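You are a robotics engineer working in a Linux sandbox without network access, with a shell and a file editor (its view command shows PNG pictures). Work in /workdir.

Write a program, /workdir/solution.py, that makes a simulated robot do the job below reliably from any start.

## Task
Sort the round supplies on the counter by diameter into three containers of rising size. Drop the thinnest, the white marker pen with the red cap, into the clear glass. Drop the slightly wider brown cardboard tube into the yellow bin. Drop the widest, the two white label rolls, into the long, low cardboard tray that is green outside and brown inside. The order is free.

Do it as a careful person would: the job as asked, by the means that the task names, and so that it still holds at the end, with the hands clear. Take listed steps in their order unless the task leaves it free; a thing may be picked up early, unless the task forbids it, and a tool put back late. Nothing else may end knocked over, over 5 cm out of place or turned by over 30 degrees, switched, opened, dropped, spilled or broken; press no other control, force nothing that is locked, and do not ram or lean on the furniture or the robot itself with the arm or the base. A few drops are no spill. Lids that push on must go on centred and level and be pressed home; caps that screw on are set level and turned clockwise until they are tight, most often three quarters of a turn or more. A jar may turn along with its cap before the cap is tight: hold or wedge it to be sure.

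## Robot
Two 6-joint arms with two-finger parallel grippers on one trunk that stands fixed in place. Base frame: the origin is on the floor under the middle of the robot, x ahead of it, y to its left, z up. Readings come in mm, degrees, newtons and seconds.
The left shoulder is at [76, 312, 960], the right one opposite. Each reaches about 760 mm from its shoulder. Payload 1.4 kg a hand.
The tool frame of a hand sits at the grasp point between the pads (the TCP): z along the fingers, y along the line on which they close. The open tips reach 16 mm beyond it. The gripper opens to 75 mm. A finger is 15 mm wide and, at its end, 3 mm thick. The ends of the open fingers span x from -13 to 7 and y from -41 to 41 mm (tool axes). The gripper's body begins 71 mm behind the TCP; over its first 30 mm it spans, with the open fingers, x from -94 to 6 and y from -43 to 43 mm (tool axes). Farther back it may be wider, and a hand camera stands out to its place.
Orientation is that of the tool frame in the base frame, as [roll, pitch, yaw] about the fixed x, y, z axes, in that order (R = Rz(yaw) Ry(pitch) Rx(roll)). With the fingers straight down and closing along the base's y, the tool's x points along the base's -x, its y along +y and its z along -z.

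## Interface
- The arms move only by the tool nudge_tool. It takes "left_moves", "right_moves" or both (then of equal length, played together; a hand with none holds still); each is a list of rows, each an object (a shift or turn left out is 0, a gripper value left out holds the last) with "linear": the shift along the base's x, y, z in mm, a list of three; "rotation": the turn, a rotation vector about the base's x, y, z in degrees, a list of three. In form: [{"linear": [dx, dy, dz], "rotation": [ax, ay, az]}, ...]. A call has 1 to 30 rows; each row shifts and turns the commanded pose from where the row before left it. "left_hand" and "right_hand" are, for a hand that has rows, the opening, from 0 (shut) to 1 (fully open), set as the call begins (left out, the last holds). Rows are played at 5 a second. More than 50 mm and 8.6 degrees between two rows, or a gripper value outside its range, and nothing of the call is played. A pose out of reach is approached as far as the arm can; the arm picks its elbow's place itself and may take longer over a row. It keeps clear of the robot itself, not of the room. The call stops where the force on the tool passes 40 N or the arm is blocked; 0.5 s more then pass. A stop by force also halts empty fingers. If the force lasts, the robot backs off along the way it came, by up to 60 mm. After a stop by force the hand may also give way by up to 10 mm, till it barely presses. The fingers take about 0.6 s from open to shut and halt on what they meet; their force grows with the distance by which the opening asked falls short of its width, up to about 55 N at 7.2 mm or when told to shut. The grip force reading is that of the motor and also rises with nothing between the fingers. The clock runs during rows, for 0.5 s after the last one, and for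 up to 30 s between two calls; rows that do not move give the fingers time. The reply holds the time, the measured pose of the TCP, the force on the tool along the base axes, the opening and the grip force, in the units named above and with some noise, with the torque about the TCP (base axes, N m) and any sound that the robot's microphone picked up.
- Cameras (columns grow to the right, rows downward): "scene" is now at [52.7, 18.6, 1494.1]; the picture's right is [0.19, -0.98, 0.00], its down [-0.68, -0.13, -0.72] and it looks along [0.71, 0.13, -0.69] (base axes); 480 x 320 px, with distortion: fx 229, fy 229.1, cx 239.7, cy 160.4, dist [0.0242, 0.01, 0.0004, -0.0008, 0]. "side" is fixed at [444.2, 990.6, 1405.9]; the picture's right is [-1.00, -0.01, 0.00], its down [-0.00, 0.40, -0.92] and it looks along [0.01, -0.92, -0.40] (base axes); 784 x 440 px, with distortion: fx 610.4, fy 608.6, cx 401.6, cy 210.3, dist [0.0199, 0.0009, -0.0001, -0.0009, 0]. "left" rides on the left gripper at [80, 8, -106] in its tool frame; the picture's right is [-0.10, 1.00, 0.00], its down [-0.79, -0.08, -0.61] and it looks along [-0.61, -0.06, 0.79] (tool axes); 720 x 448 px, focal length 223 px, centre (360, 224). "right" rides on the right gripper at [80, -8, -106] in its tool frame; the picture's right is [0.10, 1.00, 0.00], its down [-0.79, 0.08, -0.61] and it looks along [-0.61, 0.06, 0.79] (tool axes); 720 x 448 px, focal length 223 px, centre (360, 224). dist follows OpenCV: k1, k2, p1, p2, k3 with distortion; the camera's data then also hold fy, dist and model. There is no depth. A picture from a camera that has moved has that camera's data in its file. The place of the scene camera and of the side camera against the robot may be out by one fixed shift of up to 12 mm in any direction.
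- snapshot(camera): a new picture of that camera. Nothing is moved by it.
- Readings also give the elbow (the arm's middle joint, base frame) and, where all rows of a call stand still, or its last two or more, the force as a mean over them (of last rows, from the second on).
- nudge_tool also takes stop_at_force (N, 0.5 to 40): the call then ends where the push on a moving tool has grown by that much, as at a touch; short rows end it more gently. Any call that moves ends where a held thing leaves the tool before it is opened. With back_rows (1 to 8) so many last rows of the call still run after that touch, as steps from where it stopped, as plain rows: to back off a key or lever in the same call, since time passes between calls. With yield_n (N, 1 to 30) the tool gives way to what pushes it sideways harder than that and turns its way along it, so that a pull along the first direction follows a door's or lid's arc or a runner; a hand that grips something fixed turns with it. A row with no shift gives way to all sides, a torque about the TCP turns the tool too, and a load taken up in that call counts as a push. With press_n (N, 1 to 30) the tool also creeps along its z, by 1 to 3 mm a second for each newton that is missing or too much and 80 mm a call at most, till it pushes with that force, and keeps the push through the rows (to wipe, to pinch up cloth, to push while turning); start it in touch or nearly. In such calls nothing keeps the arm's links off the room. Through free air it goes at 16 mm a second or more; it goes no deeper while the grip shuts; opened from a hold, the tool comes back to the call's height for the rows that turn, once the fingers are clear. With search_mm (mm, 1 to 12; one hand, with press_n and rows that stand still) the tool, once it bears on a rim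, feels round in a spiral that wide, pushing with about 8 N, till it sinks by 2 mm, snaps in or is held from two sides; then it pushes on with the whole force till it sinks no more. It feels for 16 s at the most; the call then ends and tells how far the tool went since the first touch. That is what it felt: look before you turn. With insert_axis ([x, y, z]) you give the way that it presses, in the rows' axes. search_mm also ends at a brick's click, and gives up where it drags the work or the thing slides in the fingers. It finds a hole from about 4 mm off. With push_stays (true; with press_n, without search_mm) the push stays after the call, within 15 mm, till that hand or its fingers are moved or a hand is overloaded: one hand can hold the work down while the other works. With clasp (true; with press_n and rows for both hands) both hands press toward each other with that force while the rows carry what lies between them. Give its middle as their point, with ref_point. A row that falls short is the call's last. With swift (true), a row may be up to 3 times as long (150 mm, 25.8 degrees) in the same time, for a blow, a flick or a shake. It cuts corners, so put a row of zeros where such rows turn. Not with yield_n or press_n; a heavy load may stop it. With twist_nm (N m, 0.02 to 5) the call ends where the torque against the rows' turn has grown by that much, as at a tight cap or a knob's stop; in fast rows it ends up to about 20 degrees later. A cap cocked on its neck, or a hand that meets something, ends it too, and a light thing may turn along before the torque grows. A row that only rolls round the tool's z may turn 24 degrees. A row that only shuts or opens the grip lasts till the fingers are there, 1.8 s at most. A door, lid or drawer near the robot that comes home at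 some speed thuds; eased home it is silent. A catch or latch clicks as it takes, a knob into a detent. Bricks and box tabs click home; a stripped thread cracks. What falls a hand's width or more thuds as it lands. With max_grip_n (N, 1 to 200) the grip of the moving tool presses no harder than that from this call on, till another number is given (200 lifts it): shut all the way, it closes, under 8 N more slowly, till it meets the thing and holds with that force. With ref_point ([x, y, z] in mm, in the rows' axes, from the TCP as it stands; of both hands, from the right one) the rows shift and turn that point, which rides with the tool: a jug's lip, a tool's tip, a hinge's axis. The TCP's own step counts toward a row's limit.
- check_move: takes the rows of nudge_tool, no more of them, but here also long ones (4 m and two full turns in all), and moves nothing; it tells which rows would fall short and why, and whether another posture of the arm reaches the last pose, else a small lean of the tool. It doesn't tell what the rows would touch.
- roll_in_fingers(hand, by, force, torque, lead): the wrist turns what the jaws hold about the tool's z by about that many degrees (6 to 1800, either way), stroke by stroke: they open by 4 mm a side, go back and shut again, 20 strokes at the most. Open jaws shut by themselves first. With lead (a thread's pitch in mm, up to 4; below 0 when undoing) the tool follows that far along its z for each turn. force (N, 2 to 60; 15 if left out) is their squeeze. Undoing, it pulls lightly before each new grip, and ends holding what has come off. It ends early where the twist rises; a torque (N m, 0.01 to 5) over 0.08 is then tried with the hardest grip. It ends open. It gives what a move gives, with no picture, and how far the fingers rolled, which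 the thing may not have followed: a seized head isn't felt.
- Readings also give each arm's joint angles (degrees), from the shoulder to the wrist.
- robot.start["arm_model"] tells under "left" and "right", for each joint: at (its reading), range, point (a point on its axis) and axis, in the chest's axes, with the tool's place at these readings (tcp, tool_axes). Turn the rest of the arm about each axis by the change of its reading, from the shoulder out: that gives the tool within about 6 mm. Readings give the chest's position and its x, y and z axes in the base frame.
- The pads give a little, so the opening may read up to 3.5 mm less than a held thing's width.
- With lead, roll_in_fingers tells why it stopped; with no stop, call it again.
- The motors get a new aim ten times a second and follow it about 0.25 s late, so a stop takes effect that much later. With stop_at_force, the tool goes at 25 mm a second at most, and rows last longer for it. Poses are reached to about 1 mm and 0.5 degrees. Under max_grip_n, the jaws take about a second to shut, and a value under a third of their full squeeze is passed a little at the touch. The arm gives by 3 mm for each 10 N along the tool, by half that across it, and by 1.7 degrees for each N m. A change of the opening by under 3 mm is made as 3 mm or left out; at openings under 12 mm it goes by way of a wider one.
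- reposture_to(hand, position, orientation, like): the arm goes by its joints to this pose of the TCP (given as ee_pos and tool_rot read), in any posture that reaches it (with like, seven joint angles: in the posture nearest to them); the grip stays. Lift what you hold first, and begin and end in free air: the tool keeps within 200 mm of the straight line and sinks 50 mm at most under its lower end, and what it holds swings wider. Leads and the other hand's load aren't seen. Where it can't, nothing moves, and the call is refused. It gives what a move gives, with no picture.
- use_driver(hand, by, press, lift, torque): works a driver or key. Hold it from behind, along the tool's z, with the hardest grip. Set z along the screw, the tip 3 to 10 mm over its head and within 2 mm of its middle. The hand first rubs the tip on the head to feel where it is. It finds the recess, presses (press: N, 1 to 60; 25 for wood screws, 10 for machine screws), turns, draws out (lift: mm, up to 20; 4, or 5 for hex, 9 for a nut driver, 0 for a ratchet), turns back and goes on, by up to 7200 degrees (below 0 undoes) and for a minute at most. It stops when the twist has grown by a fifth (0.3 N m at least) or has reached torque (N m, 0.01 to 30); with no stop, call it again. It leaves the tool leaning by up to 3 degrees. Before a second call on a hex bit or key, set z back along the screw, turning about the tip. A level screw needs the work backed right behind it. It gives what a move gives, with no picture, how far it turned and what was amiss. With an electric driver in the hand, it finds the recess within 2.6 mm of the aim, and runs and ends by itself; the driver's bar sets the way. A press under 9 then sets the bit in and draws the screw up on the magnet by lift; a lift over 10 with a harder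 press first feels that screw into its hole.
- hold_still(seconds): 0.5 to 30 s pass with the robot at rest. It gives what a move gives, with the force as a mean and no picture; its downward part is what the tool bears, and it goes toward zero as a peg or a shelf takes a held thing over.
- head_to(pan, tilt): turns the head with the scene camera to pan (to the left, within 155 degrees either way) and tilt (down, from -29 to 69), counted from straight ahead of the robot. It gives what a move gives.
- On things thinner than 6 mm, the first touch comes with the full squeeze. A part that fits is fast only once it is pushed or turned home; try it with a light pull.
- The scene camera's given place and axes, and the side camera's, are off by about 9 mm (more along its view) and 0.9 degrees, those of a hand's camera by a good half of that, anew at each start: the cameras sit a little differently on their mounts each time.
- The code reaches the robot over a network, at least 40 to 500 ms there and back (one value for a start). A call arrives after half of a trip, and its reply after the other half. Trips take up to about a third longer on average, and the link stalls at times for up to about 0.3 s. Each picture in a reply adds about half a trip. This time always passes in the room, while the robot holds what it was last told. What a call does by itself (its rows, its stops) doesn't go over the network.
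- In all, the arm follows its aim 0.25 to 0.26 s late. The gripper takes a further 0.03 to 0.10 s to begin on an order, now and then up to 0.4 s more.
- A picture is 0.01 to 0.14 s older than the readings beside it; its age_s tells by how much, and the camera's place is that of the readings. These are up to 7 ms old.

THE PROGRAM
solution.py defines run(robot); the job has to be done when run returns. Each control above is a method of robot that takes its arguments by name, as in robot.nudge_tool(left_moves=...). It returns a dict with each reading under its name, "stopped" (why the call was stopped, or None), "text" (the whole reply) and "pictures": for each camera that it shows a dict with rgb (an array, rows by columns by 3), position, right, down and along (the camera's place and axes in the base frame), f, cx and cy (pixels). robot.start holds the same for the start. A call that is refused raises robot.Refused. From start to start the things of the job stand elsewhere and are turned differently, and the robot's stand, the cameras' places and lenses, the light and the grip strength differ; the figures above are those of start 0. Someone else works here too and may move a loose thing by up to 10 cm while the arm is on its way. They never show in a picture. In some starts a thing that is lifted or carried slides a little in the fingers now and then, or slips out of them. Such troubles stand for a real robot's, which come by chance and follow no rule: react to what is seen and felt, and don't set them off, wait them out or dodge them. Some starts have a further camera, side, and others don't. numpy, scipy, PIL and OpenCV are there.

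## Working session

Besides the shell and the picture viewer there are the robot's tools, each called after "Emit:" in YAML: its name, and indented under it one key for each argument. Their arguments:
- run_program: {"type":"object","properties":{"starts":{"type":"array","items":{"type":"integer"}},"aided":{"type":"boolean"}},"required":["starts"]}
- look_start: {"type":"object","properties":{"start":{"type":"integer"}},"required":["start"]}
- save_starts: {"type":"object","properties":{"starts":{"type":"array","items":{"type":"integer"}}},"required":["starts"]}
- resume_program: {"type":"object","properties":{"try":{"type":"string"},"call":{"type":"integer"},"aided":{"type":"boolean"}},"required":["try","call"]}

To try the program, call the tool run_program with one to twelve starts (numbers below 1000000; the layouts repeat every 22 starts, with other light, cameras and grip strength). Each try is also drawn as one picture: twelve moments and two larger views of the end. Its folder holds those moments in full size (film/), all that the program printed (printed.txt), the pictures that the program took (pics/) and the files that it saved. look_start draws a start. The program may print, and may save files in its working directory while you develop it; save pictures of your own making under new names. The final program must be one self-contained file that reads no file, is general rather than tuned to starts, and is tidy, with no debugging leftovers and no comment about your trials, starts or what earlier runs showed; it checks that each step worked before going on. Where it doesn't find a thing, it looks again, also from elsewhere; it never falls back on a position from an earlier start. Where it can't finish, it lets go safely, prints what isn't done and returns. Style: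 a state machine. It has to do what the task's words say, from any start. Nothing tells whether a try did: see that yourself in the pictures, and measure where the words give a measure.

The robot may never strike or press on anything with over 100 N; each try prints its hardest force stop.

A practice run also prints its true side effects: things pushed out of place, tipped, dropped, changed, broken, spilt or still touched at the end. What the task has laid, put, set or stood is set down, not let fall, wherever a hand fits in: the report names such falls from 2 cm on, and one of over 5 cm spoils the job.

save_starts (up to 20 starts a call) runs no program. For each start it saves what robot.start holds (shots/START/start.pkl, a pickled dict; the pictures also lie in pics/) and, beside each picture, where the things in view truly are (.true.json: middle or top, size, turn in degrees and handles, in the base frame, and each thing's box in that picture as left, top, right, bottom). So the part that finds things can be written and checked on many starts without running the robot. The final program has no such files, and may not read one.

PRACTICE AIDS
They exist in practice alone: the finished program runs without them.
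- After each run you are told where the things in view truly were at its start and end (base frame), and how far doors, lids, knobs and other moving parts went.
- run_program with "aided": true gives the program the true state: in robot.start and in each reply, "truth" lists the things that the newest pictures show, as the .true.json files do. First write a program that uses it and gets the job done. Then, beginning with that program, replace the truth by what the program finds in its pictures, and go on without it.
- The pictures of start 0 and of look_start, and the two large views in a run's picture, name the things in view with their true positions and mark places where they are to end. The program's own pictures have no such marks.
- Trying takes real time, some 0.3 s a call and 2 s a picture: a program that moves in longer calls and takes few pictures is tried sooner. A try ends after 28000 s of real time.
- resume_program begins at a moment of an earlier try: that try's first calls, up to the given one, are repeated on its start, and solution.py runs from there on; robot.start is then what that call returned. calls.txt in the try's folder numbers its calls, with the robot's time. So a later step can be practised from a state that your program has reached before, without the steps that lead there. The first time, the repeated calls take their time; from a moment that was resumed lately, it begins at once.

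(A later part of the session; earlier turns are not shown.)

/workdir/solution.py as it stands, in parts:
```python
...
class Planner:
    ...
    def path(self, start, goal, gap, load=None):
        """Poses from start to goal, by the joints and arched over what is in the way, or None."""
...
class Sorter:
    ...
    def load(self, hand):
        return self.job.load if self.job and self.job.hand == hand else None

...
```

View /workdir/ends_035.png

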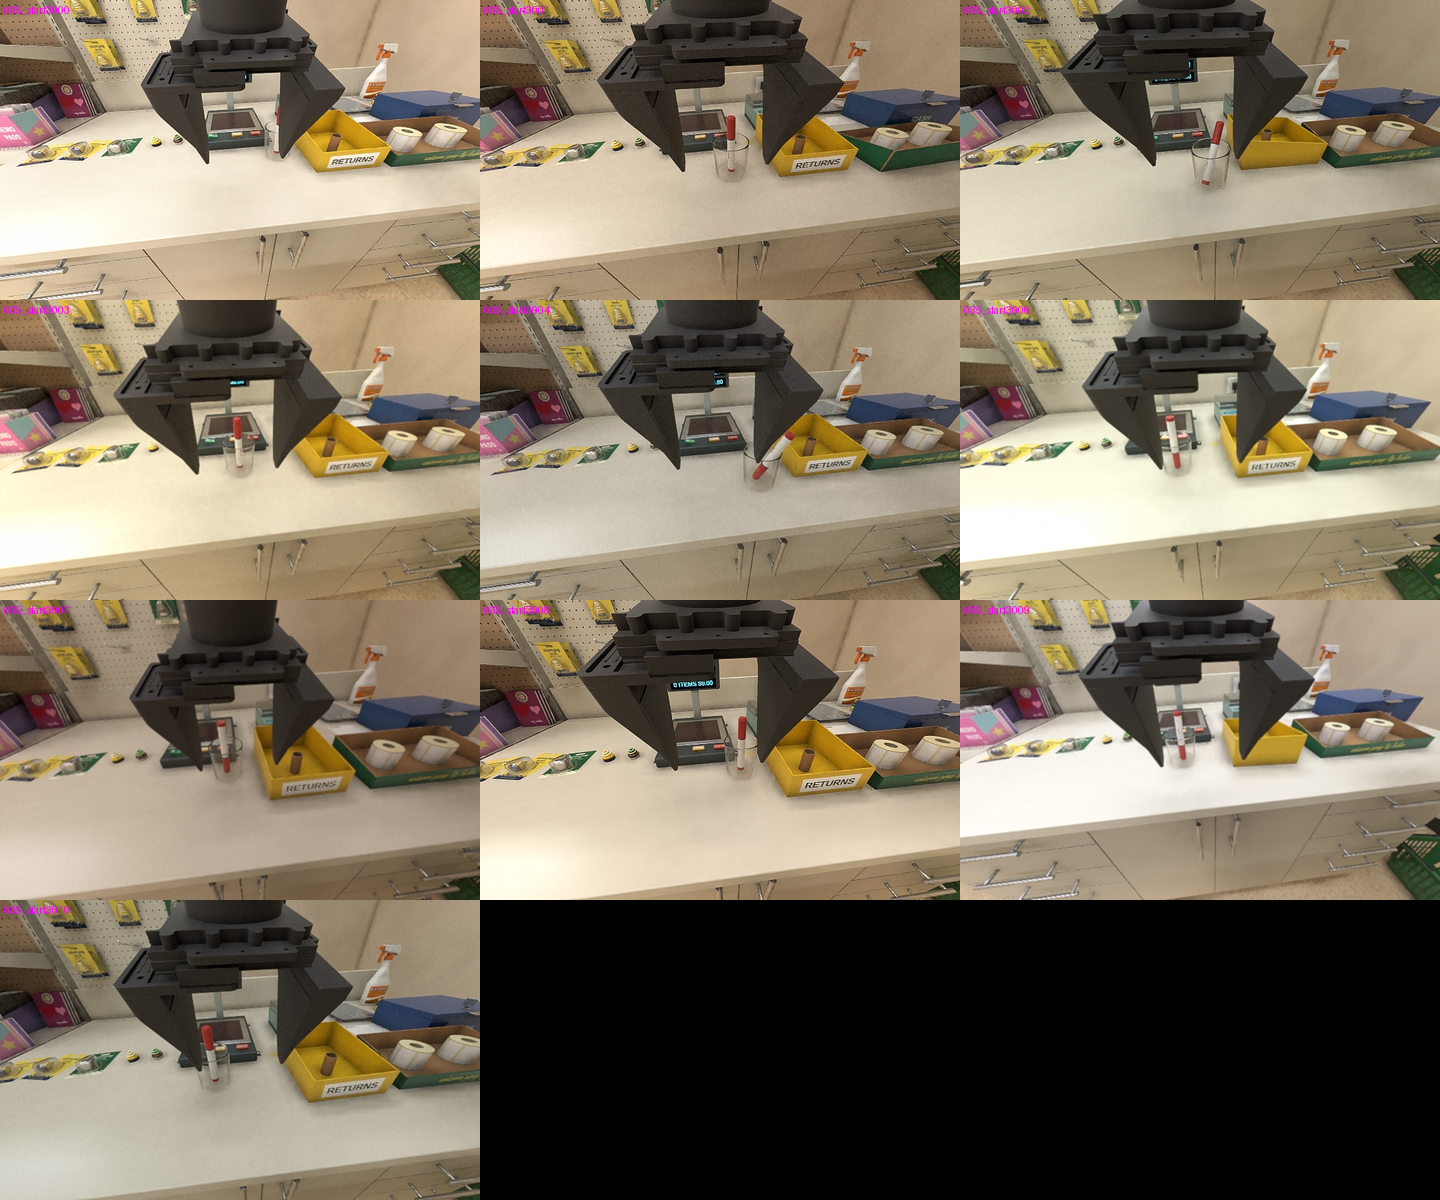

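View /workdir/runs/035_start3007/film.png

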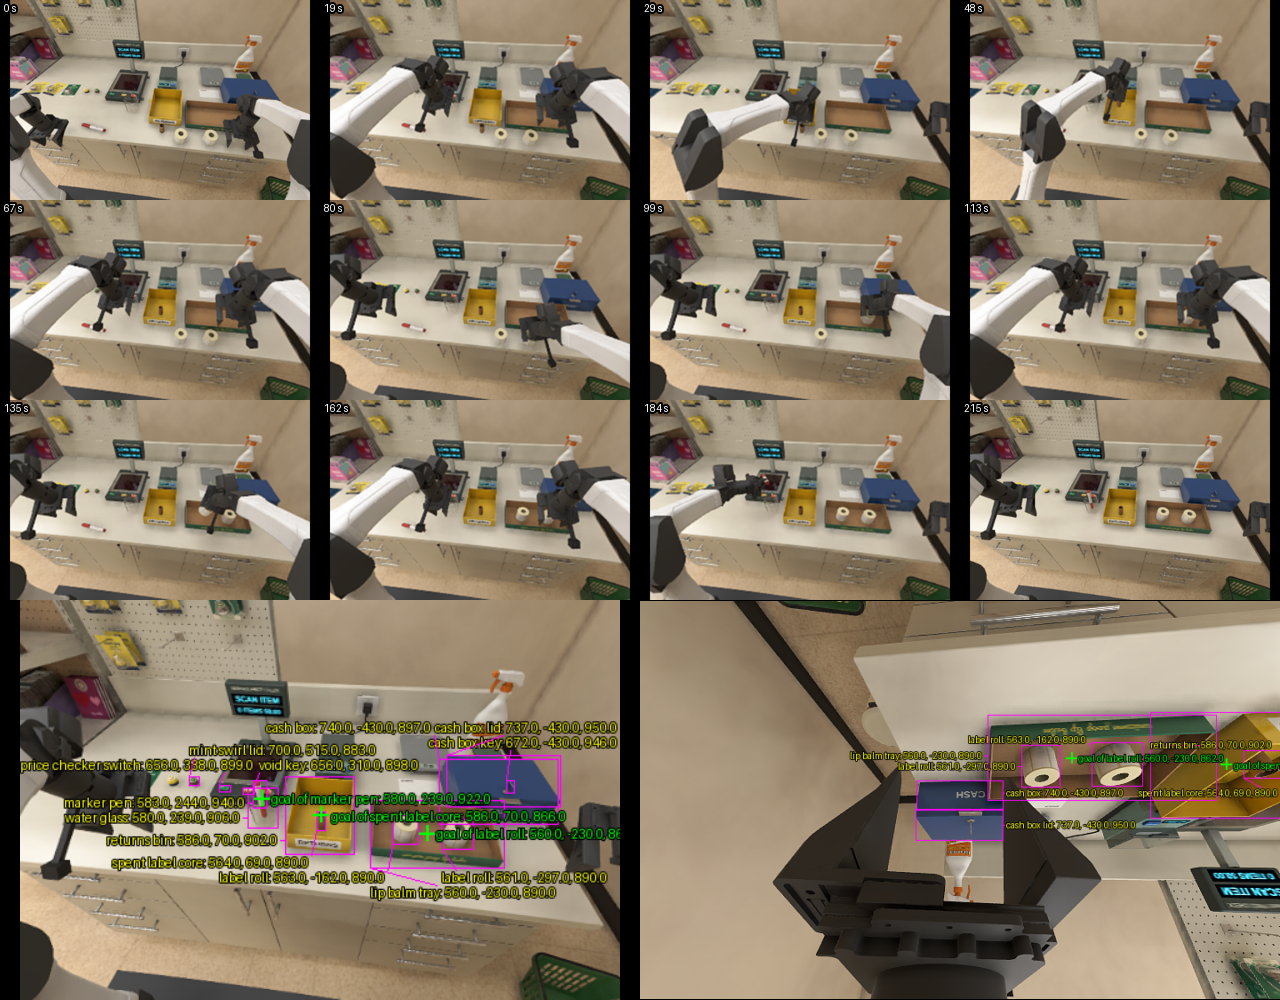

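View /workdir/runs/035_start3010/film.png

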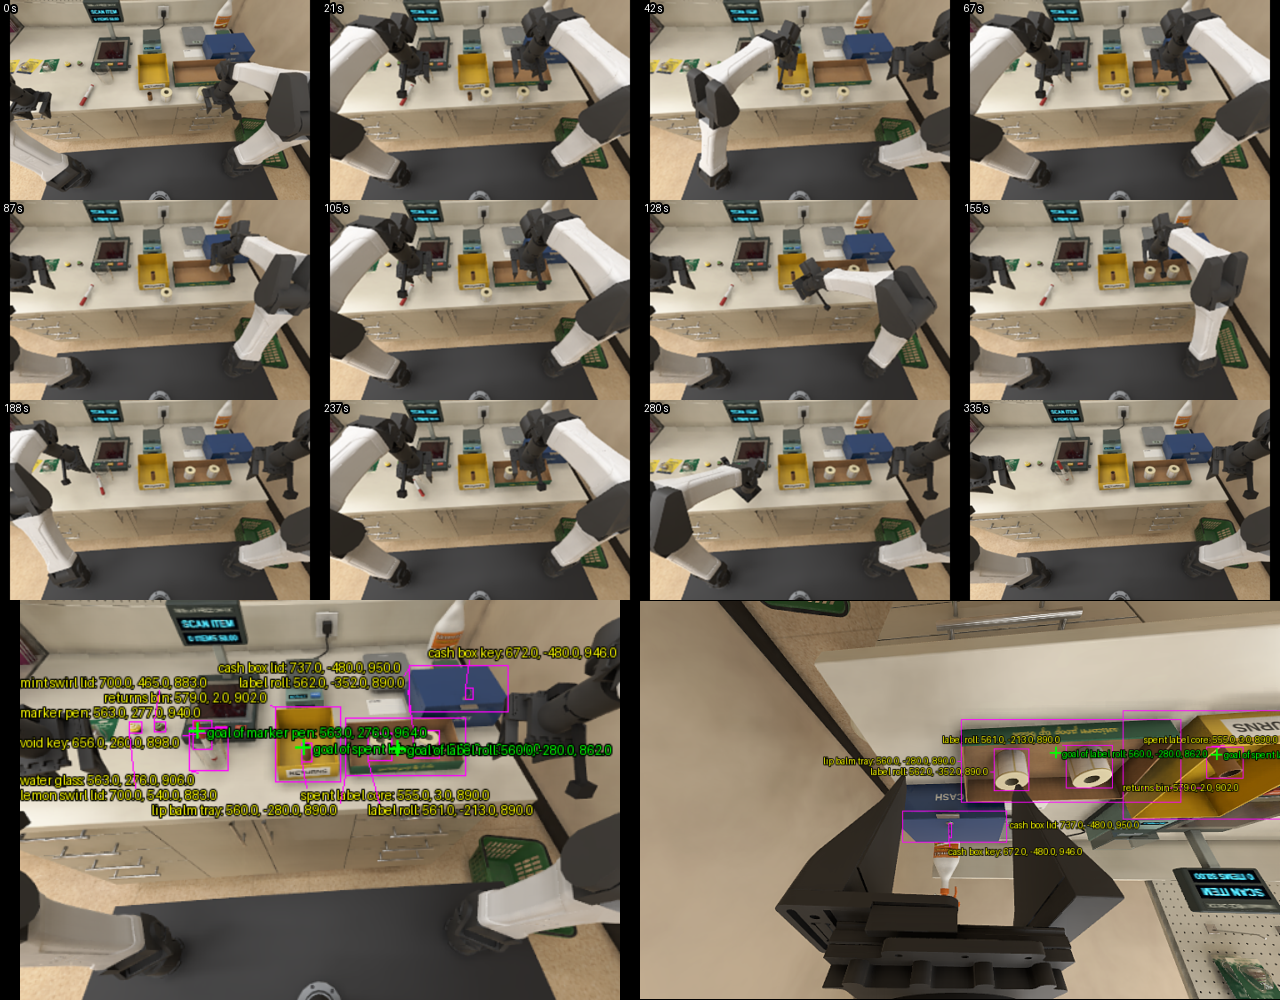

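```bash
cd /workdir && python3 - <<'E'
from PIL import Image, ImageDraw
import glob,os,json
import numpy as np
r='runs/035_start3007/pics/'
fs=[f for f in sorted(glob.glob(r+'*_left.png')) if 12<=int(os.path.basename(f)[:3])][:6]
M=Image.new('RGB',(540*3,336*2))
for i,f in enumerate(fs):
    im=Image.open(f).convert('RGB').rotate(180).resize((540,336),Image.LANCZOS)
    ImageDraw.Draw(im).text((4,4),os.path.basename(f),fill=(255,0,255))
    M.paste(im,(540*(i%3),336*(i//3)))
    d=json.load(open(f[:-4]+'.json')); print(os.path.basename(f),'tcp~',np.round(np.array(d['position'])+133*np.array(d['along'])))
M.save('tmp3007.png')
E
sed -n 13,42p runs/035_start3007/calls.txt | tr '\n' ';'; echo; md5sum solution.py final_v3.py runs/035_start3010/solution.py; grep -nE "open\(|pickle|truth|print\(" solution.py
```

```text
014_left.png tcp~ [ 404.  219. 1041.]
023_left.png tcp~ [456.  53. 972.]
032_left.png tcp~ [454.  49. 961.]
034_left.png tcp~ [ 541.   44. 1009.]
035_left.png tcp~ [ 541.   44. 1009.]
037_left.png tcp~ [ 514.   85. 1018.]
13 14.4 s snapshot;14 19.0 s nudge_tool;15 21.6 s nudge_tool;16 24.1 s nudge_tool;17 25.7 s nudge_tool;18 27.3 s nudge_tool;19 27.4 s snapshot;20 29.5 s nudge_tool;21 33.3 s nudge_tool;22 34.9 s nudge_tool;23 38.7 s nudge_tool;24 41.1 s nudge_tool;25 41.2 s snapshot;26 43.5 s nudge_tool;27 43.6 s snapshot;28 44.0 s snapshot;29 46.0 s nudge_tool;30 46.1 s snapshot;31 47.9 s nudge_tool;32 49.5 s nudge_tool;33 49.6 s snapshot;34 55.1 s nudge_tool;35 57.5 s nudge_tool;36 60.1 s nudge_tool;37 60.1 s snapshot;38 61.6 s nudge_tool;39 64.5 s nudge_tool;40 64.6 s snapshot;41 64.8 s snapshot;42 67.1 s nudge_tool;
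9d918f4d148d69abd14252049555d9b0  solution.py
9d918f4d148d69abd14252049555d9b0  final_v3.py
9d918f4d148d69abd14252049555d9b0  runs/035_start3010/solution.py
1242:        print(f"{state.name} failed: {reason}")
1301:        print(f"The {self.job.thing.kind} slipped out of the fingers.")
1474:            print(f"Not done: {count} x {kind} not seen in the {SUPPLIES[kind].home}.")
1476:            print("Done: all supplies are in their containers.")
```

View /workdir/tmp3007.png

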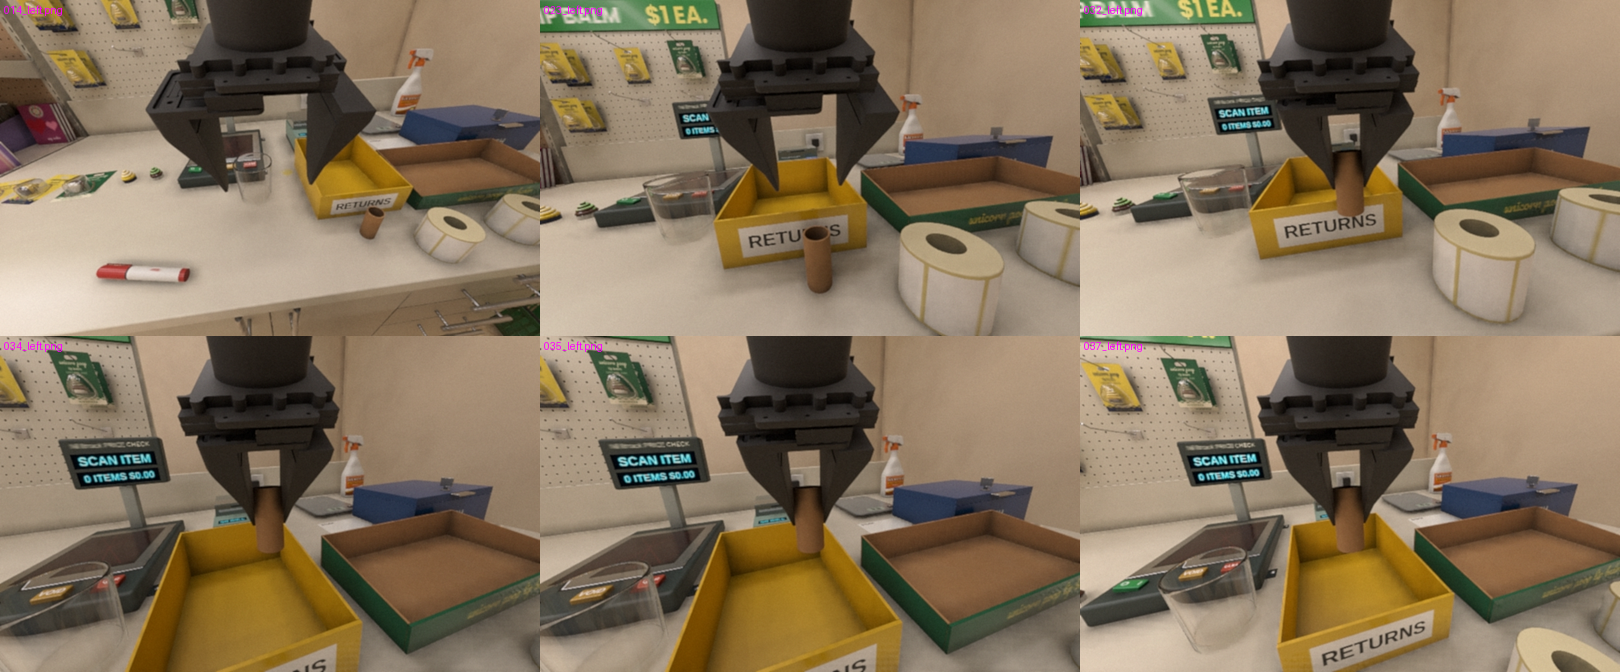

